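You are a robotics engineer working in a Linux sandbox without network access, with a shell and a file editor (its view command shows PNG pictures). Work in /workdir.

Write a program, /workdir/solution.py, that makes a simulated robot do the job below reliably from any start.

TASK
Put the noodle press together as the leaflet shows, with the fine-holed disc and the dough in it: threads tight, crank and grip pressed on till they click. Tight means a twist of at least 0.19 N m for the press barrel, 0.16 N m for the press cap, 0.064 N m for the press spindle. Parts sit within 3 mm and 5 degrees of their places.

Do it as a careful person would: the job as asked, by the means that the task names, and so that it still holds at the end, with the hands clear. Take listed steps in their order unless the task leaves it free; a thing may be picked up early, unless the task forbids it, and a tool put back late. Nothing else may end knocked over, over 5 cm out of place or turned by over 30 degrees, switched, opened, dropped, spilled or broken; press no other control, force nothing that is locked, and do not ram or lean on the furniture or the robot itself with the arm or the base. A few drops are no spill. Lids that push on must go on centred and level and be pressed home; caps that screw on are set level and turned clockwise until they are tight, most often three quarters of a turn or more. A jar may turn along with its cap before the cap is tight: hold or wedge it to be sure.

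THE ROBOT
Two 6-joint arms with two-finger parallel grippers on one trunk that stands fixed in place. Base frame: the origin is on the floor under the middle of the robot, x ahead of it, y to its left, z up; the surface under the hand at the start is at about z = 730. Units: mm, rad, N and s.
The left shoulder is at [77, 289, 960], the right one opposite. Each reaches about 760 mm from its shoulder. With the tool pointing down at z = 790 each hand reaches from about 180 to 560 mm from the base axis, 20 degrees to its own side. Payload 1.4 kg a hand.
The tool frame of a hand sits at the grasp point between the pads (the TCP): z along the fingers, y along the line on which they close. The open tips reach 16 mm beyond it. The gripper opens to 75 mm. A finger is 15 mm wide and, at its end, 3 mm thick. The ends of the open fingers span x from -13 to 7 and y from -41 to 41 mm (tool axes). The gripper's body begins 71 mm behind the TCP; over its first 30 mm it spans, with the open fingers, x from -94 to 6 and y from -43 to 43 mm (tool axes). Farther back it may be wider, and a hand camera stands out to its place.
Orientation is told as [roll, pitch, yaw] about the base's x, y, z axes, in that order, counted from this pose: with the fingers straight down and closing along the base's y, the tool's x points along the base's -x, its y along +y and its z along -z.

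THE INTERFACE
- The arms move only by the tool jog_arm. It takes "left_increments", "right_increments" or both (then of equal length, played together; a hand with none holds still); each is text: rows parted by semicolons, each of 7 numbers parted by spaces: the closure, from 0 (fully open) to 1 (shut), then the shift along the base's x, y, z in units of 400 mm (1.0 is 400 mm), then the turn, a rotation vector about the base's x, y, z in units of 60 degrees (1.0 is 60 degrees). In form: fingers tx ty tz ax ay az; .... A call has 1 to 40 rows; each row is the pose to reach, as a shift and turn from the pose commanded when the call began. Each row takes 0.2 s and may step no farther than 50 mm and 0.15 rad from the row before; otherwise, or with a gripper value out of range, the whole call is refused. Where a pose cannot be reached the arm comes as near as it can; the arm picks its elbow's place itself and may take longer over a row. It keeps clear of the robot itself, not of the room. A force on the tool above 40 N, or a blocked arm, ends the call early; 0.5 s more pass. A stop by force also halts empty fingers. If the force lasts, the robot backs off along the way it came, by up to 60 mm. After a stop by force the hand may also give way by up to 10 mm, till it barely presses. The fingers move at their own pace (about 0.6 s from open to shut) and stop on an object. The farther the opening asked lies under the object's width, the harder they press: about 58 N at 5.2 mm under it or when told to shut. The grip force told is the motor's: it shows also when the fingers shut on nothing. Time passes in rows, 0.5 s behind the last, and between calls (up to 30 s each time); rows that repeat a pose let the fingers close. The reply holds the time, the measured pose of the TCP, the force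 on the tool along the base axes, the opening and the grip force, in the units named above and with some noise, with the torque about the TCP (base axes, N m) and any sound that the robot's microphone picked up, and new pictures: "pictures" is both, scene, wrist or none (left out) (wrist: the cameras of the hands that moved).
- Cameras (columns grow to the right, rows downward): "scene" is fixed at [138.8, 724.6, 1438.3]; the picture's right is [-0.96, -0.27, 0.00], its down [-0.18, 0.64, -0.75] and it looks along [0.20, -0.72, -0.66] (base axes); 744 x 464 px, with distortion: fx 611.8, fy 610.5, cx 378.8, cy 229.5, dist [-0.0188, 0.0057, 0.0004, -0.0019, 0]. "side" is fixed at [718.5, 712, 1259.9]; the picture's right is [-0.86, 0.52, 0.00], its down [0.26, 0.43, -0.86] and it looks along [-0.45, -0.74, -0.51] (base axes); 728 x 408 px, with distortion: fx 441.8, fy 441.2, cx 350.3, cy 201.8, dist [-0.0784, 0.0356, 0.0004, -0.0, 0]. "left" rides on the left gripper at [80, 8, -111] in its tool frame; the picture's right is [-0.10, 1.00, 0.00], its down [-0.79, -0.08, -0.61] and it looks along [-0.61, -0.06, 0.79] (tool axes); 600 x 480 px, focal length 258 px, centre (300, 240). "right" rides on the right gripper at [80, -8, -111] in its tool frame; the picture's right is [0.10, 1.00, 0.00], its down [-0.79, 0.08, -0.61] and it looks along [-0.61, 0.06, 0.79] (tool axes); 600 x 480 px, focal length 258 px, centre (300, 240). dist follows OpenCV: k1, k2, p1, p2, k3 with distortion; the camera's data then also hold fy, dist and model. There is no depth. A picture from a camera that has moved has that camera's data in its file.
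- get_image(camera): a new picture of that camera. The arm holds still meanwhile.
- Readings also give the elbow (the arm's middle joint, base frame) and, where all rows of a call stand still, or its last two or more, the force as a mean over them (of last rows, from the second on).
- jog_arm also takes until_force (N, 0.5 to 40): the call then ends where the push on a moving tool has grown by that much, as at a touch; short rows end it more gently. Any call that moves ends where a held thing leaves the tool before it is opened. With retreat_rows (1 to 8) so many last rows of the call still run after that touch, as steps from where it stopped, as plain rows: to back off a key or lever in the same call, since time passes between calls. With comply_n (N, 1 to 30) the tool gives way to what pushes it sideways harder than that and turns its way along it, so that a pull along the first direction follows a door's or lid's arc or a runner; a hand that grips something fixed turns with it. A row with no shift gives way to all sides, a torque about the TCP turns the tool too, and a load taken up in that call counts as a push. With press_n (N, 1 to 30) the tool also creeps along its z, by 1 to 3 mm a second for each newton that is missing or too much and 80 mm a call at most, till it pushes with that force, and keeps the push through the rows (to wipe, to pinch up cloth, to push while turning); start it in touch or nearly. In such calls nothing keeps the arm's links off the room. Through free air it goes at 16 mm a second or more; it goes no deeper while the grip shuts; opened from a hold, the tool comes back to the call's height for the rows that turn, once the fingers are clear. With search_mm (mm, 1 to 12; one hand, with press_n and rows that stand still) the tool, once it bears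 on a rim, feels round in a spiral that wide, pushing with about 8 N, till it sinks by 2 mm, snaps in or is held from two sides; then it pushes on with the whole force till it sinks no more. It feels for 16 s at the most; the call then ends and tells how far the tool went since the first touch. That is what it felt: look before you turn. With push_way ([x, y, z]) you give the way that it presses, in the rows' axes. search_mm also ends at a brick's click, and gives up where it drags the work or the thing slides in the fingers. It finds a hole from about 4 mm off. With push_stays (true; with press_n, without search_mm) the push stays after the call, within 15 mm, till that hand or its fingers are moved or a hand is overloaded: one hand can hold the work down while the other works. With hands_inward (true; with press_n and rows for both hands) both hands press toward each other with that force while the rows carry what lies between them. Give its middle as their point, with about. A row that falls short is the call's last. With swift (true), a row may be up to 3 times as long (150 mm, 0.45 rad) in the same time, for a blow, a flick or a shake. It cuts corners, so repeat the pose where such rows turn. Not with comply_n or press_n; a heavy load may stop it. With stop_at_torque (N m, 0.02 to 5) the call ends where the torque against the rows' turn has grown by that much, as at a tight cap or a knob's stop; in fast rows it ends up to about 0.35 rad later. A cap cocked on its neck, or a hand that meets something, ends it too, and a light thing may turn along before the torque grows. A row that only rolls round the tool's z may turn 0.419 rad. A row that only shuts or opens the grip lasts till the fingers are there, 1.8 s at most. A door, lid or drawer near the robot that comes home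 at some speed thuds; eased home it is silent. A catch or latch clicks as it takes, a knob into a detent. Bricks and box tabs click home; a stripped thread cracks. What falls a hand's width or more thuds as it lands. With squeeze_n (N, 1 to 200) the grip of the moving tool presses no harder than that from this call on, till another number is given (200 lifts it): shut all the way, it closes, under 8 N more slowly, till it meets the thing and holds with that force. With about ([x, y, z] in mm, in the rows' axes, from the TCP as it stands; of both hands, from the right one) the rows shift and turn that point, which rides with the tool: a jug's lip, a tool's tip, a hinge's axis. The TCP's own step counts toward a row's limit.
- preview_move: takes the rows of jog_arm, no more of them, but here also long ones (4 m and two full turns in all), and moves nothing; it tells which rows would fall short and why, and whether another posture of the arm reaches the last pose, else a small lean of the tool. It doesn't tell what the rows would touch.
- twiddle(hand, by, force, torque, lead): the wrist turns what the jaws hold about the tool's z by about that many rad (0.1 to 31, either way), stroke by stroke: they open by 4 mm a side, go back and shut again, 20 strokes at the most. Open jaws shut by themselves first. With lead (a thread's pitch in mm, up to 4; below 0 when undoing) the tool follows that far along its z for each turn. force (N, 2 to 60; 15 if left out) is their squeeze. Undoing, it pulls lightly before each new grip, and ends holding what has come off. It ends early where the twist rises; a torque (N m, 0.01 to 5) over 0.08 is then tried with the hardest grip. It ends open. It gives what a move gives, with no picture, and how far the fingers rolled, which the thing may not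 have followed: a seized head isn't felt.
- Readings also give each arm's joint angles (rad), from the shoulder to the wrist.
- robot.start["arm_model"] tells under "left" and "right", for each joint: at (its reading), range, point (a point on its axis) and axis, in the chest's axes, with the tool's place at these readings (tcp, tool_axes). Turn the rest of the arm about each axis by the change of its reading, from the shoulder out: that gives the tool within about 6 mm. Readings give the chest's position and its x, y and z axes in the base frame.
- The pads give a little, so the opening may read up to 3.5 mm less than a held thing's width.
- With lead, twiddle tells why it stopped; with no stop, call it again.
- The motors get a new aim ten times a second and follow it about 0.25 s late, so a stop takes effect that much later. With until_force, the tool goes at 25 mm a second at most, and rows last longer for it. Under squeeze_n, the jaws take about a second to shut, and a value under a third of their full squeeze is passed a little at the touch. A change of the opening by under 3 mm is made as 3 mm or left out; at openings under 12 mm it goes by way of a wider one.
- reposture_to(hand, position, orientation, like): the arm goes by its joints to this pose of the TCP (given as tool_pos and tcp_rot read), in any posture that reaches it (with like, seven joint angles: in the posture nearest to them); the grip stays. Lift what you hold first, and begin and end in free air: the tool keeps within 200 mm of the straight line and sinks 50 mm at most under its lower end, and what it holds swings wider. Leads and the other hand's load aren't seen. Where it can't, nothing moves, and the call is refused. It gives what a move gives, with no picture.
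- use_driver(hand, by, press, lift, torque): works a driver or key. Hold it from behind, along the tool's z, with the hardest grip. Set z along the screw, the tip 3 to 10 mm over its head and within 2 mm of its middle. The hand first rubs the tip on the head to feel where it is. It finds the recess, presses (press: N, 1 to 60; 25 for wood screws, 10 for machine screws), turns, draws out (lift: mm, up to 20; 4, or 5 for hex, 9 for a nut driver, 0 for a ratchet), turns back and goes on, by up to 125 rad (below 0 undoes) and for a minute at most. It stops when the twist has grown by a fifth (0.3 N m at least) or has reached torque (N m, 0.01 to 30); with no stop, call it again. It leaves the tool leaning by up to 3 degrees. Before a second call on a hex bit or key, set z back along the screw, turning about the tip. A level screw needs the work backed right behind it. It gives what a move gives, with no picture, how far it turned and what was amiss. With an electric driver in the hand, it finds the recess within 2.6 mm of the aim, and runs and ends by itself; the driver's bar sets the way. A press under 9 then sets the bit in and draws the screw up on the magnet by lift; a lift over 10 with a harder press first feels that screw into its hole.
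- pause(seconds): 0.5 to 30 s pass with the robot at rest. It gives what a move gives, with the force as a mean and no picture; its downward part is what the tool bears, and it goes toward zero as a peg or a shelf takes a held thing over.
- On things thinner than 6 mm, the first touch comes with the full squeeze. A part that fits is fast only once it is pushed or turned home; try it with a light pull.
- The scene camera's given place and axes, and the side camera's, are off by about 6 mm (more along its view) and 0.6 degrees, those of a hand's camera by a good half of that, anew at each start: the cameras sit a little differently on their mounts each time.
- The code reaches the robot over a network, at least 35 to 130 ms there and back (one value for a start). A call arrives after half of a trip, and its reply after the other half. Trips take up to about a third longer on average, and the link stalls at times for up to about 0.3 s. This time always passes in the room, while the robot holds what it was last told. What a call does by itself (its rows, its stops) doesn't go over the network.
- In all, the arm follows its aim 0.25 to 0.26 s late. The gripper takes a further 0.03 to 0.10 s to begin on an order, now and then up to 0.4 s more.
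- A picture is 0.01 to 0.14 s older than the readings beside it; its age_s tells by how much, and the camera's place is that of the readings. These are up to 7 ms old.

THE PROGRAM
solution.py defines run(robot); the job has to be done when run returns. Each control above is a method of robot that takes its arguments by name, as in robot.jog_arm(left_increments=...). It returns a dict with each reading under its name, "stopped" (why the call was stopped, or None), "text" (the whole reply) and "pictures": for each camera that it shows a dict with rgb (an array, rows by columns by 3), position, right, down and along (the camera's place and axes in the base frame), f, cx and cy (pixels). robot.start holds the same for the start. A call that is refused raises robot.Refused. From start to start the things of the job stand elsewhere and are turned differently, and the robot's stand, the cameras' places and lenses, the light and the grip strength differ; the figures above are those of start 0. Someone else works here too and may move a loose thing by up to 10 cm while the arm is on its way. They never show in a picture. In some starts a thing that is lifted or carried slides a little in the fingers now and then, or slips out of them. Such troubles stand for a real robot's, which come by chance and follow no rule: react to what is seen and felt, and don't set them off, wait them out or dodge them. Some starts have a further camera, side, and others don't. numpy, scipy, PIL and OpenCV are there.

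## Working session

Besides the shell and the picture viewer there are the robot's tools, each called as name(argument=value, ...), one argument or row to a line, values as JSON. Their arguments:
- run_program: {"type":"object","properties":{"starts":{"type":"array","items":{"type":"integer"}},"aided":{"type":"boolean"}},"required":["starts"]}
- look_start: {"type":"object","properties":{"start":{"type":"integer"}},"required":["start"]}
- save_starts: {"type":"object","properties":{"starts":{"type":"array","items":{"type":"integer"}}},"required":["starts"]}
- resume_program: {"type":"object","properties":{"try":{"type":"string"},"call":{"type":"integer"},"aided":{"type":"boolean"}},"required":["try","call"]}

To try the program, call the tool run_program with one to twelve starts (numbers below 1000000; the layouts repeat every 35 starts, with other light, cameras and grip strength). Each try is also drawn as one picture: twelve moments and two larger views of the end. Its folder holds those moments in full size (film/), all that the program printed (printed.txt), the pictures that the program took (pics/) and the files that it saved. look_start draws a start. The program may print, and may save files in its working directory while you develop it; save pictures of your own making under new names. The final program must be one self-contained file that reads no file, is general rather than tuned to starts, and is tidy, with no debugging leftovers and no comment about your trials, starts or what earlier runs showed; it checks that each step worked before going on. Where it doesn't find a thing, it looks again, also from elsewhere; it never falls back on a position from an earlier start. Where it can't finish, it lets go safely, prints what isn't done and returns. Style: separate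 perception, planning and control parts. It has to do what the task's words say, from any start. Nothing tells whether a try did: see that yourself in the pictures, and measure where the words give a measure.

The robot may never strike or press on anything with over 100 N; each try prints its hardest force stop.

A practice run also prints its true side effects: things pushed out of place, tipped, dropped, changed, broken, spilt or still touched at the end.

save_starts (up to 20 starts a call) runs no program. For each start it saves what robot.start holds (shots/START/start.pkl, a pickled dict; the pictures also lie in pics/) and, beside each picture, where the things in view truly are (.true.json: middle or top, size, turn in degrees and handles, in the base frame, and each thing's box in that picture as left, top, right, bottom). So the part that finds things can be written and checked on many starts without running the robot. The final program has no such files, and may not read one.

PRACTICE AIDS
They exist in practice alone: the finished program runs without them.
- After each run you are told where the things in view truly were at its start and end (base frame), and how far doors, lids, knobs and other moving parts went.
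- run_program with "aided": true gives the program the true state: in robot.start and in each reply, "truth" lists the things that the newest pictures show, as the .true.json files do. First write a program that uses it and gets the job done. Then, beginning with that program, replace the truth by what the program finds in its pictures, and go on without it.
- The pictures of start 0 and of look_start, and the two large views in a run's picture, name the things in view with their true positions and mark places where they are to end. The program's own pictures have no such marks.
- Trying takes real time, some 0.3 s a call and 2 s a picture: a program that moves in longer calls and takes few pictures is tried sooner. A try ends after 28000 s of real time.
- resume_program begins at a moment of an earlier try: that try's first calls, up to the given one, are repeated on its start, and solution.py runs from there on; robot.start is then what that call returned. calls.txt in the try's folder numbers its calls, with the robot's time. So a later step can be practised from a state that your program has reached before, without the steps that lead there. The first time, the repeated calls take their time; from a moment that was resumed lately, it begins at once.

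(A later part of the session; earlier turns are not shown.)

```bash
cd /workdir && cat src/00_head.py src/10_geometry.py src/15_shapes.py src/20_sight.py
```

```text
"""Puts the noodle press together with a two-armed robot.

Lengths are in mm, angles in rad, forces in N. A pose is a 4x4 matrix in the base frame.
"""
from dataclasses import dataclass, field
from functools import cached_property

import cv2
import numpy as np
from scipy import ndimage
from scipy.optimize import least_squares, linear_sum_assignment
from scipy.spatial.transform import Rotation
# =============================================================================
# Geometry
# =============================================================================

X, Y, Z = np.eye(3)
FINGERS_DOWN = np.diag([-1.0, 1.0, -1.0])


def unit(v):
    v = np.asarray(v, float)
    return v / (np.linalg.norm(v, axis=-1, keepdims=True) + 1e-12)


def wrap(angle, period=2 * np.pi):
    return (angle + period / 2) % period - period / 2


def turn(vector):
    """Rotation matrices for rotation vectors (any leading shape)."""
    v = np.asarray(vector, float)
    angle = np.linalg.norm(v, axis=-1)[..., None, None]
    k = np.zeros(v.shape[:-1] + (3, 3))
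    k[..., 2, 1], k[..., 0, 2], k[..., 1, 0] = np.moveaxis(unit(v), -1, 0)
    k -= np.swapaxes(k, -1, -2).copy()
    return np.eye(3) + np.sin(angle) * k + (1 - np.cos(angle)) * (k @ k)


def turn_vector(rotation):
    return Rotation.from_matrix(rotation).as_rotvec()


def turn_onto(a, b):
    """The smallest rotation that takes direction a to direction b."""
    a, b = unit(a), unit(b)
    axis = np.cross(a, b)
    if np.linalg.norm(axis) < 1e-9:
        axis = np.cross(a, X if abs(a[0]) < 0.9 else Y)
    return turn(unit(axis) * angle_between(a, b))


def angle_between(a, b):
    return float(np.arccos(np.clip(unit(a) @ unit(b), -1, 1)))


def heading(v):
    return np.arctan2(v[..., 1], v[..., 0])


def level(angle):
    """The horizontal direction with this heading."""
    return np.stack([np.cos(angle), np.sin(angle), np.zeros_like(angle)], -1)


def pose(position=(0, 0, 0), rotation=np.eye(3)):
    position = np.asarray(position, float)
    out = np.zeros(np.broadcast_shapes(position.shape[:-1], rotation.shape[:-2]) + (4, 4))
    out[..., :3, :3], out[..., :3, 3], out[..., 3, 3] = rotation, position, 1
    return out


def inverse(T):
    back = np.swapaxes(T[..., :3, :3], -1, -2)
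    return pose(-np.einsum("...ij,...j->...i", back, T[..., :3, 3]), back)


def place(T, points):
    """Points (n, 3) given in the frame(s) T, in the outer frame."""
    return points @ np.swapaxes(T[..., :3, :3], -1, -2) + T[..., None, :3, 3]


def shifted(T, offset):
    return pose(T[..., :3, 3] + offset, T[..., :3, :3])


def turned(T, vector, about):
    """The pose T turned about a point of the outer frame."""
    rotation = turn(vector)
    return pose(about - rotation @ np.asarray(about, float), rotation) @ T


def nudged(T, step):
    """The pose T after a shift and turn (6 numbers) in its own axes."""
    return T @ pose(step[..., :3], turn(step[..., 3:]))


def blend(A, B, shares):
    """Poses on the straight way from A to B."""
    shares = np.asarray(shares, float)[:, None]
    spin = turn(shares * turn_vector(B[:3, :3] @ A[:3, :3].T))
    return pose(A[:3, 3] + shares * (B[:3, 3] - A[:3, 3]), spin @ A[:3, :3])


def gap(A, B):
    """Distance and angle between two poses."""
    return (float(np.linalg.norm(A[:3, 3] - B[:3, 3])),
            float(np.linalg.norm(turn_vector(A[:3, :3] @ B[:3, :3].T))))


def hand_axes(yaw, pitch=0.0):
    """Tool axes with the fingers leaning by pitch toward the heading yaw, jaws level."""
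    yaw, pitch = np.broadcast_arrays(np.asarray(yaw, float), np.asarray(pitch, float))
    return turn(yaw[..., None] * Z) @ turn(-pitch[..., None] * Y) @ FINGERS_DOWN


class Chain:
    """Forward and inverse kinematics of one arm, from the robot's description of it."""

    MOVING = [0, 1, 3, 4, 5, 6]
    LINK_KG = np.array([0.0, 1.4, 1.0, 0.45, 0.35, 0.7])

    def __init__(self, start, side):
        model = start["arm_model"][side]
        chest = np.array(start["chest position"])
        self.zero = np.array(model["at"])[self.MOVING]
        self.low, self.high = np.array(model["range"])[self.MOVING].T
        self.points = np.array(model["point"])[self.MOVING] + chest
        self.axes = unit(np.array(model["axis"])[self.MOVING])
        tool_axes = Rotation.from_matrix(np.array(model["tool_axes"]).T).as_matrix()
        self.tool = pose(np.array(model["tcp"]) + chest, tool_axes)
        self.base = self.points[0]
        along = (self.points[4] - self.points[5]) @ self.axes[5]
        self.wrist = self.points[5] + along * self.axes[5]

    def links(self, q):
        """How each link has moved from the described posture: (..., 6, 4, 4)."""
        spin = turn((np.asarray(q) - self.zero)[..., None] * self.axes)
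        out = pose(self.points - np.einsum("...ij,...j->...i", spin, self.points), spin)
        for j in range(1, 6):
            out[..., j, :, :] = out[..., j - 1, :, :] @ out[..., j, :, :]
        return out

    def fk(self, q):
        return self.links(q)[..., 5, :, :] @ self.tool

    def joints(self, q):
        """A point on each joint's axis, the axes, and the tool's pose."""
        links = self.links(q)
        spin = links[..., :3, :3]
        return (np.einsum("...ij,...j->...i", spin, self.points) + links[..., :3, 3],
                np.einsum("...ij,...j->...i", spin, self.axes), links[..., 5, :, :] @ self.tool)

    def torques(self, q, force, point):
        """The joints' torques (N m) from a force that acts at a point."""
        points, axes, _ = self.joints(q)
        return 1e-3 * np.cross(axes, point - points) @ force

    def gravity(self, q):
        """The joints' torques (N m) from the arm's own weight."""
        points, axes, tool = self.joints(q)
        ends = np.concatenate([points[..., 1:, :], (points[..., 5, :] + 60 * tool[..., :3, 2])[..., None, :]], -2)
        weights = 9.81 * self.LINK_KG
        moment = np.cumsum((weights[:, None] * (points + ends) / 2)[..., ::-1, :], -2)[..., ::-1, :]
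        carried = np.cumsum(weights[::-1])[::-1]
        return 1e-3 * np.sum(axes * np.cross(moment - carried[..., None] * points, -Z), -1)

    def ik(self, T):
        """Joint angles for tool poses, elbow up; NaN where the arm is too short."""
        def about(axis, a, b):
            return np.arctan2(np.cross(a, b) @ axis, np.sum(a * b, -1) - (a @ axis) * (b @ axis))

        def rotated(axis, angle, v):
            return np.einsum("...ij,...j->...i", turn(angle[..., None] * axis), v)

        def in_range(j, angle):
            middle = (self.low[j] + self.high[j]) / 2 - self.zero[j]
            return middle + wrap(angle - middle)

        a, p = self.axes, self.points
        n = a[1]
        motion = T @ inverse(self.tool)
        wrist = place(motion, self.wrist[None])[..., 0, :]
        t1 = in_range(0, about(a[0], self.wrist - p[0], wrist - p[0]))
        wrist = p[0] + rotated(a[0], -t1, wrist - p[0])
        rest = turn(-t1[..., None] * a[0]) @ motion[..., :3, :3]
        roll_axis = rest @ a[5]
        peak = np.arctan2(n @ np.cross(a[4], a[5]), n @ a[5])
        t5 = peak - np.sign(peak) * np.arccos(np.clip(roll_axis @ n, -1, 1))
        pitch = about(n, rotated(a[4], t5, a[5]), roll_axis)
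        roll = turn(-t5[..., None] * a[4]) @ turn(-pitch[..., None] * n) @ rest
        t6 = in_range(5, about(a[5], a[4], roll @ a[4]))
        reach = wrist - rotated(n, pitch, self.wrist - p[3]) - p[1]
        upper, fore = p[2] - p[1], p[3] - p[2]
        bend = about(n, upper, fore)
        lu, lf = np.linalg.norm(upper), np.linalg.norm(fore)
        with np.errstate(invalid="ignore"):
            t3 = np.arccos((np.sum(reach ** 2, -1) - lu ** 2 - lf ** 2) / (2 * lu * lf)) - bend
        t2 = about(n, upper + rotated(n, t3, fore), reach)
        return self.zero + np.stack([t1, t2, t3, in_range(3, pitch - t2 - t3), t5, t6], -1)

    def room(self, q):
        """The least distance (rad) of any joint to its end; -1 where there is no posture."""
        return np.nan_to_num(np.minimum(q - self.low, self.high - q).min(-1), nan=-1.0)
# =============================================================================
# Shapes of the parts and of the hand
# =============================================================================

class Lathe:
    """A body of revolution about z, from its section: (radius, z) corners, anticlockwise."""

    GRID, RIM = 0.25, 12.0

    def __init__(self, section, at=np.eye(4)):
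        self.section, self.at = np.array(section, float), at
        a, b = self.section, np.roll(self.section, -1, 0)
        self.origin = np.array([0.0, a[:, 1].min() - self.RIM])
        self.span = a.max(0) + self.RIM - self.origin
        r, z = np.meshgrid(*[np.arange(0, s + self.GRID, self.GRID) for s in self.span], indexing="ij")
        cells = np.stack([np.maximum(r, 1e-3), z], -1) + self.origin
        nearest, inside = np.full(r.shape, np.inf), np.zeros(r.shape, bool)
        for p, q in zip(a, b):
            if p[0] == 0 and q[0] == 0:
                continue
            share = np.clip((cells - p) @ (q - p) / ((q - p) @ (q - p)), 0, 1)
            nearest = np.minimum(nearest, np.linalg.norm(cells - p - share[..., None] * (q - p), axis=-1))
            if p[1] != q[1]:
                crossing = p[0] + (cells[..., 1] - p[1]) * (q[0] - p[0]) / (q[1] - p[1])
                inside ^= ((p[1] > cells[..., 1]) != (q[1] > cells[..., 1])) & (cells[..., 0] < crossing)
        self.table = np.where(inside, -nearest, nearest).astype(np.float32)

    def distance(self, points):
        cell = np.stack([np.hypot(points[..., 0], points[..., 1]), points[..., 2]], -1) - self.origin
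        near = np.clip(cell, 0, self.span)
        i, j = np.moveaxis(np.rint(near / self.GRID - 1e-3).astype(int), -1, 0)
        return self.table[i, j] + np.linalg.norm(cell - near, axis=-1)

    def edges(self, eye, step):
        """Points and tangents on the creases and on the outline seen from eye."""
        points, tangents = [], []
        for before, corner, after in zip(np.roll(self.section, 1, 0), self.section, np.roll(self.section, -1, 0)):
            if corner[0] > 0:
                angles = np.linspace(0, 2 * np.pi, max(12, int(2 * np.pi * corner[0] / step)), endpoint=False)
                points.append(corner[0] * level(angles) + corner[1] * Z)
                tangents.append(level(angles + np.pi / 2))
            dr, dz = after - corner
            if dz <= 0:
                continue
            cosine = (corner[0] + dr / dz * (eye[2] - corner[1])) / (np.hypot(eye[0], eye[1]) + 1e-9)
            if abs(cosine) < 1:
                count = max(1, int(np.hypot(dr, dz) / step))
                shares = ((np.arange(count) + 0.5) / count)[:, None]
                for sign in (-1, 1):
                    out = level(heading(eye) + sign * np.arccos(cosine))
                    points.append((corner[0] + shares * dr) * out + (corner[1] + shares * dz) * Z)
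                    tangents.append(np.tile(unit(dr * out + dz * Z), (count, 1)))
        return np.vstack(points), np.vstack(tangents)

    def corners(self):
        """Rings of points round the corners of the section, and between those that lie far apart."""
        ring = level(np.linspace(0, 2 * np.pi, 12, endpoint=False))
        section = np.vstack([np.linspace(a, b, 1 + int(abs(b[1] - a[1]) / 25), endpoint=False)
                             for a, b in zip(self.section, np.roll(self.section, -1, 0))])
        return np.vstack([r * ring + z * Z for r, z in section if r > 0])


class Block:
    """A box between two corners."""

    def __init__(self, low, high, at=np.eye(4)):
        self.low, self.high, self.at = np.array(low, float), np.array(high, float), at

    def distance(self, points):
        over = np.maximum(self.low - points, points - self.high)
        return np.linalg.norm(np.maximum(over, 0), axis=-1) + np.minimum(over.max(-1), 0)

    def corners(self):
        return np.array([np.where(pick, self.high, self.low) for pick in np.ndindex(2, 2, 2)])

    def edges(self, eye, step):
        points, tangents = [], []
        for axis, way in enumerate(np.eye(3)):
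            length = self.high[axis] - self.low[axis]
            count = max(2, int(length / step))
            for corner in self.corners():
                if corner[axis] == self.low[axis]:
                    points.append(corner + np.outer((np.arange(count) + 0.5) / count * length, way))
                    tangents.append(np.tile(way, (count, 1)))
        return np.vstack(points), np.vstack(tangents)


class Shape:
    """A thing's form: the union of some solids, less some holes."""

    def __init__(self, *solids, holes=()):
        self.solids, self.holes = solids, holes
        self.corners = np.vstack([place(solid.at, solid.corners()) for solid in solids])
        self.middle = (self.corners.min(0) + self.corners.max(0)) / 2
        self.radius = np.linalg.norm(self.corners - self.middle, axis=1).max()

    def distance(self, points):
        """Signed distance of points in the shape's own frame."""
        def to(solid):
            return solid.distance((points - solid.at[:3, 3]) @ solid.at[:3, :3])

        out = np.min([to(solid) for solid in self.solids], 0)
        for hole in self.holes:
            out = np.maximum(out, -to(hole))
        return out

    def blocks(self, starts, ways, lengths):
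        """Which of the rays pass through the shape within their lengths."""
        hit = np.zeros(len(starts), bool)
        middle = np.sum((self.middle - starts) * ways, 1)
        along = np.maximum(0, middle - self.radius)
        last = np.minimum(lengths, middle + self.radius)
        live = np.flatnonzero(along < last)
        while len(live):
            room = self.distance(starts[live] + along[live, None] * ways[live])
            hit[live[room < -0.2]] = True
            along[live] += np.maximum(room, 0.8)
            live = live[(room >= -0.2) & (along[live] < last[live])]
        return hit

    def edges(self, eye, step):
        """Edges in sight from eye: points, their normals across the view, and whether on the outline.

        On the outline the normal points away from the shape.
        """
        points, tangents = [], []
        for solid in self.solids + tuple(self.holes):
            p, t = solid.edges(place(inverse(solid.at), eye[None])[0], step)
            points.append(place(solid.at, p))
            tangents.append(t @ solid.at[:3, :3].T)
        points, tangents = np.vstack(points), np.vstack(tangents)
        ways = unit(eye - points)
        seen = np.abs(self.distance(points)) < 0.4
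        seen &= ~self.blocks(points + 0.5 * ways, ways, np.inf)
        points, ways = points[seen], ways[seen]
        normals = unit(np.cross(tangents[seen], ways))
        eyes = np.tile(eye, (len(points), 1))
        covered = [self.blocks(eyes, unit(points + sign * 0.7 * normals - eye), np.inf) for sign in (1, -1)]
        normals[covered[0] & ~covered[1]] *= -1
        return points, normals, covered[0] != covered[1]
< truncated lines 345-397 >
...eshape(-1, 1024, 2)
    values = cv2.remap(image, rows, None, cv2.INTER_LINEAR, borderMode=cv2.BORDER_REPLICATE)
    return values.reshape((-1,) + image.shape[2:])[:len(flat)].reshape(pixels.shape[:-1] + image.shape[2:])


def peak_offset(values, index):
    """Where between its neighbours the peak at index lies, along the last axis."""
    index = np.clip(index, 1, values.shape[-1] - 2)
    a, b, c = (np.take_along_axis(values, (index + k)[..., None], -1)[..., 0] for k in (-1, 0, 1))
    return index + np.clip(0.5 * (a - c) / (a - 2 * b + c - 1e-9), -1, 1)


class Shot:
    """A picture of a hand camera, with the state of its arm."""

    def __init__(self, side, picture, q, lean, opening):
        self.side, self.q, self.lean, self.opening = side, q, lean, opening
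        self.rgb = picture["rgb"]
        self.focal, self.centre = picture["f"], np.array([picture["cx"], picture["cy"]])
        self.slack = np.zeros(6)
        self.tool = self.camera = self.frame = self.free = None
        self.border = np.zeros((0, 4))

    def project(self, points, camera=None):
        camera = self.camera if camera is None else camera
        local = (points - camera[:3, 3]) @ camera[:3, :3]
        return self.centre + self.focal * local[..., :2] / np.maximum(local[..., 2:], 1.0)

    def local_rays(self, pixels):
        return unit(np.concatenate([(pixels - self.centre) / self.focal, np.ones(pixels.shape[:-1] + (1,))], -1))

    def on_plane(self, pixels, height):
        """Where the rays of these pixels meet a level plane."""
        rays = self.local_rays(pixels) @ self.camera[:3, :3].T
        return self.camera[:3, 3] + rays * (height - self.camera[2, 3]) / np.minimum(rays[..., 2:], -1e-3)

    def sees(self, pixels):
        """Whether these pixels lie in the picture and clear of the hand."""
        return sample(self.free, pixels) > 0

    def before_fingers(self, points):
        """Whether these points lie in the picture between the jaws or in front of them."""
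        x, y, _ = place(inverse(self.tool), points).T
        return ((np.abs(y) < self.opening / 2 + 1.5) | (x > 9)) & (sample(self.frame, self.project(points)) > 0)

    def mask_hand(self, mount):
        """Marks the pixels that the palm and the picture's margin leave (frame), and the fingers too (free)."""
        def cover(piece):
            cv2.fillConvexPoly(hand, cv2.convexHull(np.rint(self.project(piece, mount)).astype(np.int32)), 1)

        hand = np.ones(self.rgb.shape[:2], np.uint8)
        hand[1:int(self.project(PALM.corners(), mount)[:, 1].mean()), 1:-1] = 0
        cover(PALM.corners())
        self.frame = 1 - cv2.dilate(hand, np.ones((7, 7), np.uint8))
        for sign in (-1, 1):
            for piece in FINGER_PIECES:
                cover((np.array(piece) + self.opening / 2 * Y) * [1, sign, 1])
        self.free = 1 - cv2.dilate(hand, np.ones((7, 7), np.uint8))

    @cached_property
    def tones(self):
        """Colour against the board's: (linear picture, warmth, yellowness, brightness)."""
        image = cv2.GaussianBlur(self.rgb.astype(np.float32), (0, 0), 0.7) + 6
        warmth = np.log(image[..., 0] / image[..., 2])
        lit = (self.free > 0) & (image[..., 1] > 0.6 * np.median(image[self.free > 0][:, 1]))
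        coolest = np.percentile(warmth[lit], 8)
        image /= np.median(image[lit & (warmth < coolest + 0.08)], 0)
        red, green, blue = np.moveaxis(np.log(image), -1, 0)
        return image, red - blue, green - 0.6 * red - 0.4 * blue, green

    @cached_property
    def slopes(self):
        """The slopes of warmth and of light, each along the columns and the rows."""
        image = cv2.GaussianBlur(self.tones[0], (0, 0), 1.1)
        light = image.mean(2)
        return np.dstack([cv2.Sobel(channel, cv2.CV_32F, *way) / (8 * light + 2)
                          for channel in (image[..., 0] - image[..., 2], light) for way in ((1, 0), (0, 1))])

    def find_border(self):
        """Finds points where the blue board borders on the wooden table, with outward normals."""
        image, warmth, yellowness, brightness = self.tones
        blue = cv2.morphologyEx(((warmth < 0.3) & (brightness > -1.0)).astype(np.uint8), cv2.MORPH_OPEN, np.ones((3, 3)))
        outlines = [c[::4, 0] for c in cv2.findContours(blue, cv2.RETR_LIST, cv2.CHAIN_APPROX_NONE)[0] if len(c) > 60]
        if not outlines:
            return
        pixels = np.vstack(outlines).astype(float)
        soft = cv2.GaussianBlur(blue.astype(np.float32), (0, 0), 2.5)
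        normals = -unit(np.stack([sample(cv2.Sobel(soft, cv2.CV_32F, *d), pixels) for d in ((1, 0), (0, 1))], -1))
        steps = np.arange(-4, 5.1, 0.5)
        across = pixels[:, None] + steps[:, None] * normals[:, None]
        colours = sample(image, across)
        profile = colours[..., 2] - colours[..., 0]
        inner, outer = profile[:, :3].mean(1), profile[:, -3:].mean(1)
        share = np.clip((profile - outer[:, None]) / np.maximum(inner - outer, 1e-3)[:, None], 0, 1)
        edge = pixels + (steps[0] - 0.25 + 0.5 * share.sum(1))[:, None] * normals
        good = (self.sees(across).all(1) & (sample(warmth, pixels - 7 * normals) < 0.17)
                & (sample(warmth, across[:, -1]) > 0.55) & (sample(yellowness, across[:, -1]) < 0.05))
        self.border = np.c_[edge, normals][good]


class Calibration:
    """Where the hands truly are, given what the motors read, and where the board lies.

    An arm's error is a joint offset, a sag under gravity and a play against the way of its last motion
    (6 numbers each), and its camera's seat on the hand (6 more). All are fitted, with the board's place,
    to the board's borders and the fingers' edges in the hand cameras' pictures.
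    """

    EXPECTED = np.r_[np.zeros(6), np.array([0, 1, 1, 4, 4, 0, -2.8, -1, -0.3, -1.4, -1.7, -0.7]) * 1e-3, np.zeros(6)]
    SPREAD = np.r_[np.full(6, 0.03), np.array([0.1, 1.5, 3, 6, 8, 0.1] + [1.0] * 6) * 1e-3, [3.0] * 3, [0.005] * 3]
    SLACK = 0.002

    def __init__(self, start):
        self.chains = {side: Chain(start, side) for side in SIDES}
        self.errors = {side: self.EXPECTED.copy() for side in SIDES}
        self.seats, self.finger_pixels = {}, {}
        for side in SIDES:
            view = start["pictures"][side]
            axes = Rotation.from_matrix(np.array([view["right"], view["down"], view["along"]]).T).as_matrix()
            self.seats[side] = inverse(read_pose(start, side)) @ pose(view["position"], axes)
        self.board = None
        self.shots = []

    @property
    def board_pose(self):
        return pose([self.board[0], self.board[1], BOARD_TOP], turn(self.board[2] * Z))

    def mount(self, side, errors=None):
        seat = (self.errors[side] if errors is None else errors)[18:]
        return pose(self.seats[side][:3, 3] + seat[:3], turn(seat[3:]) @ self.seats[side][:3, :3])

    def _terms(self, side, q, lean):
        gravity = self.chains[side].gravity(q)
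        return np.stack(np.broadcast_arrays(np.ones(6), gravity, lean), -2)

    def bend(self, side, q, lean=0.0):
        """True joint angles less the motors' readings q."""
        return np.sum(self._terms(side, q, lean) * self.errors[side][:18].reshape(3, 6), -2)

    def locate(self, shot):
        true = shot.q + self.bend(shot.side, shot.q, shot.lean) + shot.slack
        shot.tool = self.chains[shot.side].fk(true)
        shot.camera = shot.tool @ self.mount(shot.side)

    def add(self, shot):
        shot.find_border()
        self.shots.append(shot)

    def measure_fingers(self, side):
        """Finds the open fingers' edges in the mean of the side's pictures."""
        shots = [s for s in self.shots if s.side == side and s.opening > FULL_OPENING - 1]
        grey = cv2.GaussianBlur(np.mean([s.rgb.mean(2) for s in shots], 0).astype(np.float32), (0, 0), 0.6)
        errors = self.errors[side]
        for reach in (14, 8, 4, 3):
            points, normals = self._finger_lines(side, errors, shots[0])
            steps = np.arange(-reach, reach + 0.1, 0.5)
            profile = sample(grey, points[..., None, :] + steps[:, None] * normals[..., None, :])
            slope = np.gradient(profile, axis=-1)
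            offsets = steps[0] + 0.5 * peak_offset(slope, slope.argmax(-1))
            self.finger_pixels[side] = (points + offsets[..., None] * normals, shots[0])

            def misfit(seat):
                return np.r_[self._finger_misfit(side, np.r_[errors[:18], seat]), seat / self.SPREAD[18:]]

            errors[18:] = least_squares(misfit, errors[18:], loss="soft_l1", x_scale=self.SPREAD[18:]).x
        for shot in shots:
            shot.mask_hand(self.mount(side))

    def _finger_lines(self, side, errors, shot):
        ends = shot.project(FINGER_EDGES * MIRROR[side], self.mount(side, errors))
        way = ends[:, 1:] - ends[:, :1]
        normals = unit(way[..., ::-1] * [-1, 1]) * MIRROR[side][1]
        return ends[:, :1] + np.linspace(0, 1, 12)[:, None] * way, normals

    def _finger_misfit(self, side, errors):
        pixels, shot = self.finger_pixels[side]
        points, normals = self._finger_lines(side, errors, shot)
        return np.sum((pixels - points) * normals, -1).ravel() / 1.5

    def guess_board(self):
        """A first place for the board: the rectangle that holds most of the borders seen."""
        points, normals = [], []
        for shot in self.shots:
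            here = shot.on_plane(shot.border[:, :2], BOARD_TOP)
            along = shot.on_plane(shot.border[:, :2] + shot.border[:, :1:-1] * [-1, 1], BOARD_TOP) - here
            near = np.linalg.norm(here - shot.camera[:3, 3], axis=1) < 650
            points.append(here[near, :2])
            normals.append(unit(np.cross(Z, along))[near, :2])
        points, normals = np.vstack(points), np.vstack(normals)
        yaw = np.angle(np.sum(np.exp(4j * heading(normals)))) / 4
        axes = turn(yaw * Z)[:2, :2]
        points, normals = points @ axes, normals @ axes
        middle = []
        for k in range(2):
            on = np.abs(normals[:, k]) > 0.95
            votes = points[on, k] - np.sign(normals[on, k]) * BOARD_HALF[k]
            support = np.exp(-0.5 * ((votes[:, None] - votes) / 25) ** 2).sum(1)
            middle.append(votes[support.argmax()])
        self.board = np.r_[axes @ middle, yaw]

    def _border_misfit(self, shot, camera, board, which=None):
        """Distances (pixels) of the shot's border points from the board's four borders, or from one each."""
        local = inverse(pose([board[0], board[1], BOARD_TOP], turn(board[2] * Z))) @ camera
        outward = np.array([X, -X, Y, -Y])
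        on_border = outward * np.repeat(BOARD_HALF, 2)[:, None]
        beyond = np.sum((local[:3, 3] - on_border) * outward, 1) > 0
        on_border[beyond, 2] = TABLE_TOP - BOARD_TOP
        planes = unit(np.cross(np.cross(Z, outward), local[:3, 3] - on_border)) @ local[:3, :3]
        misfit = shot.focal * shot.local_rays(shot.border[:, :2]) @ planes.T
        if which is None:
            return np.where(shot.border[:, 2:] @ unit(planes[:, :2]).T > 0.9, np.abs(misfit), np.inf)
        return misfit[np.arange(len(misfit)), which]

    def _shot_equations(self, shot, gate):
        """Normal equations of one shot in (its joint angles, its camera's seat, the board)."""
        apart = self._border_misfit(shot, shot.camera, self.board)
        which = apart.argmin(1)
        used = apart.min(1) < gate
        true = shot.q + self.bend(shot.side, shot.q, shot.lean) + shot.slack
        misfit = self._border_misfit(shot, shot.camera, self.board, which)[used]
        tiny, errors = 1e-5, self.errors[shot.side]
        cameras = list(self.chains[shot.side].fk(true + tiny * np.eye(6)) @ self.mount(shot.side))
        cameras += [shot.tool @ self.mount(shot.side, errors + step) for step in tiny * np.eye(24)[18:]]
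        moved = [self._border_misfit(shot, camera, self.board, which) for camera in cameras]
        moved += [self._border_misfit(shot, shot.camera, self.board + step, which) for step in tiny * np.eye(3)]
        slopes = (np.array(moved).T[used] - misfit[:, None]) / tiny
        weights = 1 / (1 + (4 * misfit / gate) ** 2) / max(1.0, gate / 4) ** 2
        return slopes.T @ (slopes * weights[:, None]), slopes.T @ (weights * misfit), misfit

    def solve(self, gates):
        """Refits everything, counting border points within each gate (pixels) in turn.

        Returns, for each side, how many points agree in the end.
        """
        spread = np.r_[self.SPREAD, self.SPREAD, 300, 300, 0.3]
        for gate in gates:
            state = np.r_[[self.errors[side] - self.EXPECTED for side in SIDES]].ravel()
            normal, pull = np.diag(spread ** -2.0), np.r_[state, 0, 0, 0] / spread ** 2
            follow, agreeing = [], dict.fromkeys(SIDES, 0)
            for shot in self.shots:
                if len(shot.border) < 8:
                    continue
                H, g, misfit = self._shot_equations(shot, gate)
                agreeing[shot.side] += int(np.sum(np.abs(misfit) < 1))
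                first = 24 * SIDES.index(shot.side)
                spreads = np.zeros((15, 51))
                spreads[:6, first:first + 18] = np.hstack([np.diag(t) for t in self._terms(shot.side, shot.q, shot.lean)])
                spreads[6:12, first + 18:first + 24], spreads[12:, 48:] = np.eye(6), np.eye(3)
                own = np.linalg.inv(H[:6, :6] + np.eye(6) / self.SLACK ** 2)
                own_pull, coupling = g[:6] + shot.slack / self.SLACK ** 2, H[:6] @ spreads
                normal += spreads.T @ H @ spreads - coupling.T @ own @ coupling
                pull += spreads.T @ g - coupling.T @ own @ own_pull
                follow.append((shot, own, own_pull, coupling))
            for side in self.finger_pixels:
                first, errors = 24 * SIDES.index(side), self.errors[side]
                misfit = self._finger_misfit(side, errors)
                slopes = np.array([self._finger_misfit(side, errors + step) - misfit for step in 1e-5 * np.eye(24)]).T / 1e-5
                weights = 1 / (1 + (2 * misfit) ** 2)
                normal[first:first + 24, first:first + 24] += slopes.T @ (slopes * weights[:, None])
                pull[first:first + 24] += slopes.T @ (weights * misfit)
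            step = -np.linalg.solve(normal, pull)
            self.errors["left"] += step[:24]
            self.errors["right"] += step[24:48]
            self.board += step[48:]
            self.covariance = np.linalg.inv(normal)
            for shot, own, own_pull, coupling in follow:
                shot.slack = shot.slack - own @ (own_pull + coupling @ step)
            for shot in self.shots:
                self.locate(shot)
        return agreeing


def read_pose(reply, side):
    """The tool's pose as the motors tell it."""
    return pose(reply[side + "_tool_pos"], Rotation.from_euler("xyz", reply[side + "_tcp_rot"]).as_matrix() @ FINGERS_DOWN)
```

```bash
cd /workdir && cat src/25_fit.py
```

```text
# =============================================================================
# Perception: fitting shapes to the edges in pictures
# =============================================================================

@dataclass
class Belief:
    """Where a shape is thought to be; spread is the doubt in shift and turn along the axes of pivot."""

    shape: Shape
    pose: np.ndarray
    spread: np.ndarray
    pivot: np.ndarray = None
    match: float = 0.0
    seen: float = 0.0
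    doubt: np.ndarray = None
    step: np.ndarray = field(default_factory=lambda: np.zeros(6))

    def __post_init__(self):
        self.spread = np.array(self.spread, float)
        self.pivot = self.pose if self.pivot is None else self.pivot
        self.offset = inverse(self.pivot) @ self.pose

    def advance(self, step):
        self.step = self.step + step
        self.pose = nudged(self.pivot, self.step) @ self.offset


def edge_contrast(hue, shade, outline):
    """How much the slopes of warmth and light look like an edge; at an outline the colour should cool outward."""
    return np.where(outline, np.hypot(np.where(hue < 0, hue, 0.3 * hue), 0.5 * shade), np.hypot(0.5 * hue, shade))


class EdgeTrace:
    """A shape's edges in one shot, and the picture's edges that lie near them."""

    CHOICES = 4

    def __init__(self, belief, shot, camera, screens):
        eye = place(inverse(belief.pose), camera[None, :3, 3])[0]
        pitch = np.clip(3.0 * np.linalg.norm(eye - belief.shape.middle) / shot.focal, 1.0, 4.0)
        points, normals, outline = belief.shape.edges(eye, pitch)
        points, normals = place(belief.pose, points), normals @ belief.pose[:3, :3].T
        pixels = shot.project(points, camera)
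        across = unit(shot.project(points + 0.1 * normals, camera) - pixels)
        fore = shot.before_fingers(points)
        keep = (fore | shot.sees(pixels)) & ((points - camera[:3, 3]) @ camera[:3, 2] > 20)
        for shape, where in screens:
            local = place(inverse(where), np.vstack([camera[:3, 3], points[keep]]))
            ways = local[1:] - local[0]
            keep[keep] = ~shape.blocks(np.tile(local[0], (len(ways), 1)), unit(ways), np.linalg.norm(ways, axis=1) - 1)
        self.share = keep.mean() if len(keep) else 0.0
        self.points, self.pixels, self.across, self.outline = points[keep], pixels[keep], across[keep], outline[keep]
        self.on_finger = ~shot.sees(self.pixels)

    def find_edges(self, shot, reach):
        steps = np.arange(-reach - 1, reach + 1.1, 0.5)
        line = self.pixels[:, None] + steps[:, None] * self.across[:, None]
        along = self.across[:, None, ::-1] * [-1, 1]
        colours = np.mean([sample(shot.tones[0], line + k * along) for k in (-1.3, 0, 1.3)], 0)
        light = colours.mean(-1)
        scale = ndimage.uniform_filter1d(light, 7, axis=1) + 0.25
        contrast = edge_contrast(np.gradient(colours[..., 0] - colours[..., 2], 0.5, axis=1) / scale,
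                                 np.gradient(light, 0.5, axis=1) / scale, self.outline[:, None])
        peaks = np.zeros_like(contrast)
        inner = contrast[:, 1:-1]
        peaks[:, 1:-1] = inner * (inner >= contrast[:, :-2]) * (inner > contrast[:, 2:])
        peaks *= np.where(self.on_finger[:, None], np.gradient(light, axis=1) < 0, shot.sees(line))
        best = np.argsort(-peaks, 1)[:, :self.CHOICES]
        strength = np.take_along_axis(peaks, best, 1) ** 2
        self.strength = strength / (strength + np.where(self.outline, 0.08, 0.05)[:, None] ** 2)
        self.offsets = steps[0] + 0.5 * np.stack([peak_offset(contrast, index) for index in best.T], 1)

    def slopes(self, shot, camera, pivot):
        """How far each point moves across its edge (pixels) for a shift and turn of the shape about pivot."""
        local = (self.points - camera[:3, 3]) @ camera[:3, :3]
        pull = np.c_[self.across, -np.sum(self.across * local[:, :2], 1) / local[:, 2]] * (shot.focal / local[:, 2:])
        pull = pull @ camera[:3, :3].T
        return np.c_[pull @ pivot[:3, :3], np.cross(self.points - pivot[:3, 3], pull) @ pivot[:3, :3]]

    def agreement(self, moved, blur):
        """For each point: how surely an edge lies near it, and how far off (pixels)."""
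        apart = self.offsets - moved[:, None]
        likely = self.strength * np.exp(-0.5 * (apart / blur) ** 2)
        total = likely.sum(1)
        return total / (total + 0.15), np.sum(likely * apart, 1) / (total + 1e-9)


def scan_shape(belief, shots, steps, screens=()):
    """Moves a belief by the one of these steps (n, 6) that lays its outline best on the pictures' edges."""
    motions = nudged(belief.pivot, steps) @ inverse(belief.pivot)
    scores = -np.sum((steps / (belief.spread + 1e-7)) ** 2, 1) / 8
    for shot in shots:
        trace = EdgeTrace(belief, shot, shot.camera, screens)
        use = np.flatnonzero(trace.outline & ~trace.on_finger)
        use = use[::len(use) // 120 + 1]
        pixels = shot.project(place(motions, trace.points[use]))
        slopes = sample(shot.slopes, pixels).reshape(pixels.shape[:2] + (2, 2))
        contrast = edge_contrast(*np.einsum("npkd,pd->knp", slopes, trace.across[use]), True) ** 2
        scores += np.where(shot.sees(pixels), contrast / (contrast + 0.06 ** 2), 0.3).sum(1)
    belief.advance(steps[scores.argmax()])


def level_steps(reach, stride, spins=(0.0,)):
    """Steps on a level grid, each with every spin."""
    line = np.arange(-(reach // stride), reach // stride + 1) * stride
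    return np.array([(x, y, 0, 0, 0, spin) for x in line for y in line if np.hypot(x, y) <= reach for spin in spins])


def fit_shapes(beliefs, shots, reaches=(7, 3, 2), screens=(), shakes=None):
    """Moves the beliefs till their edges lie on those in the shots.

    shakes gives each shot's doubt (mm) about its camera's place; screens are (shape, pose) that hide
    things. Each belief gets its match (share of its edges found), seen (share of them in view) and doubt.
    """
    shakes = np.zeros(len(shots)) if shakes is None else np.broadcast_to(shakes, len(shots))
    spread = np.concatenate([b.spread for b in beliefs] + [np.repeat([1.0, 0.004], 3) * s for s in shakes]) + 1e-7
    state = np.zeros(len(spread))
    first_shot = 6 * len(beliefs)
    for reach in reaches:
        traces = []
        for k, shot in enumerate(shots):
            camera = nudged(shot.camera, state[first_shot + 6 * k:][:6])
            for i, belief in enumerate(beliefs):
                others = list(screens) + [(b.shape, b.pose) for b in beliefs if b is not belief]
                trace = EdgeTrace(belief, shot, camera, others)
                if len(trace.points):
                    trace.find_edges(shot, reach)
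                    slopes = np.c_[trace.slopes(shot, camera, nudged(belief.pivot, belief.step)), -trace.slopes(shot, camera, camera)]
                    traces.append((belief, trace, slopes, np.r_[6 * i:6 * i + 6, first_shot + 6 * k + np.arange(6)]))
        step = np.zeros(len(spread))
        for blur in np.geomspace(reach / 2, max(0.5, reach / 7), 8):
            normal, pull = np.diag(spread ** -2.0), -(state + step) / spread ** 2
            for _, trace, slopes, index in traces:
                sure, apart = trace.agreement(slopes @ step[index], blur)
                weights = sure * np.where(trace.outline, 1.0, 0.5) / (1.5 ** 2 + blur ** 2)
                normal[np.ix_(index, index)] += slopes.T @ (slopes * weights[:, None])
                pull[index] += slopes.T @ (weights * apart)
            step += np.linalg.solve(normal * spread * spread[:, None], pull * spread) * spread
        state += step
        for i, belief in enumerate(beliefs):
            belief.advance(step[6 * i:6 * i + 6])
    covariance = np.linalg.inv(normal * spread * spread[:, None]) * spread * spread[:, None]
    for i, belief in enumerate(beliefs):
        mine = [(trace, trace.agreement(slopes @ step[index], 0.7)[0]) for b, trace, slopes, index in traces if b is belief]
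        weights = np.concatenate([np.where(trace.outline, 1.0, 0.3) for trace, _ in mine] + [[1e-6]])
        belief.match = float(weights @ np.concatenate([sure for _, sure in mine] + [[0]]) / weights.sum() / 0.87)
        belief.seen = max([trace.share for trace, _ in mine], default=0.0)
        belief.doubt = np.sqrt(np.diag(covariance)[6 * i:6 * i + 6])
    return [nudged(shot.camera, state[first_shot + 6 * k:][:6]) for k, shot in enumerate(shots)]
```

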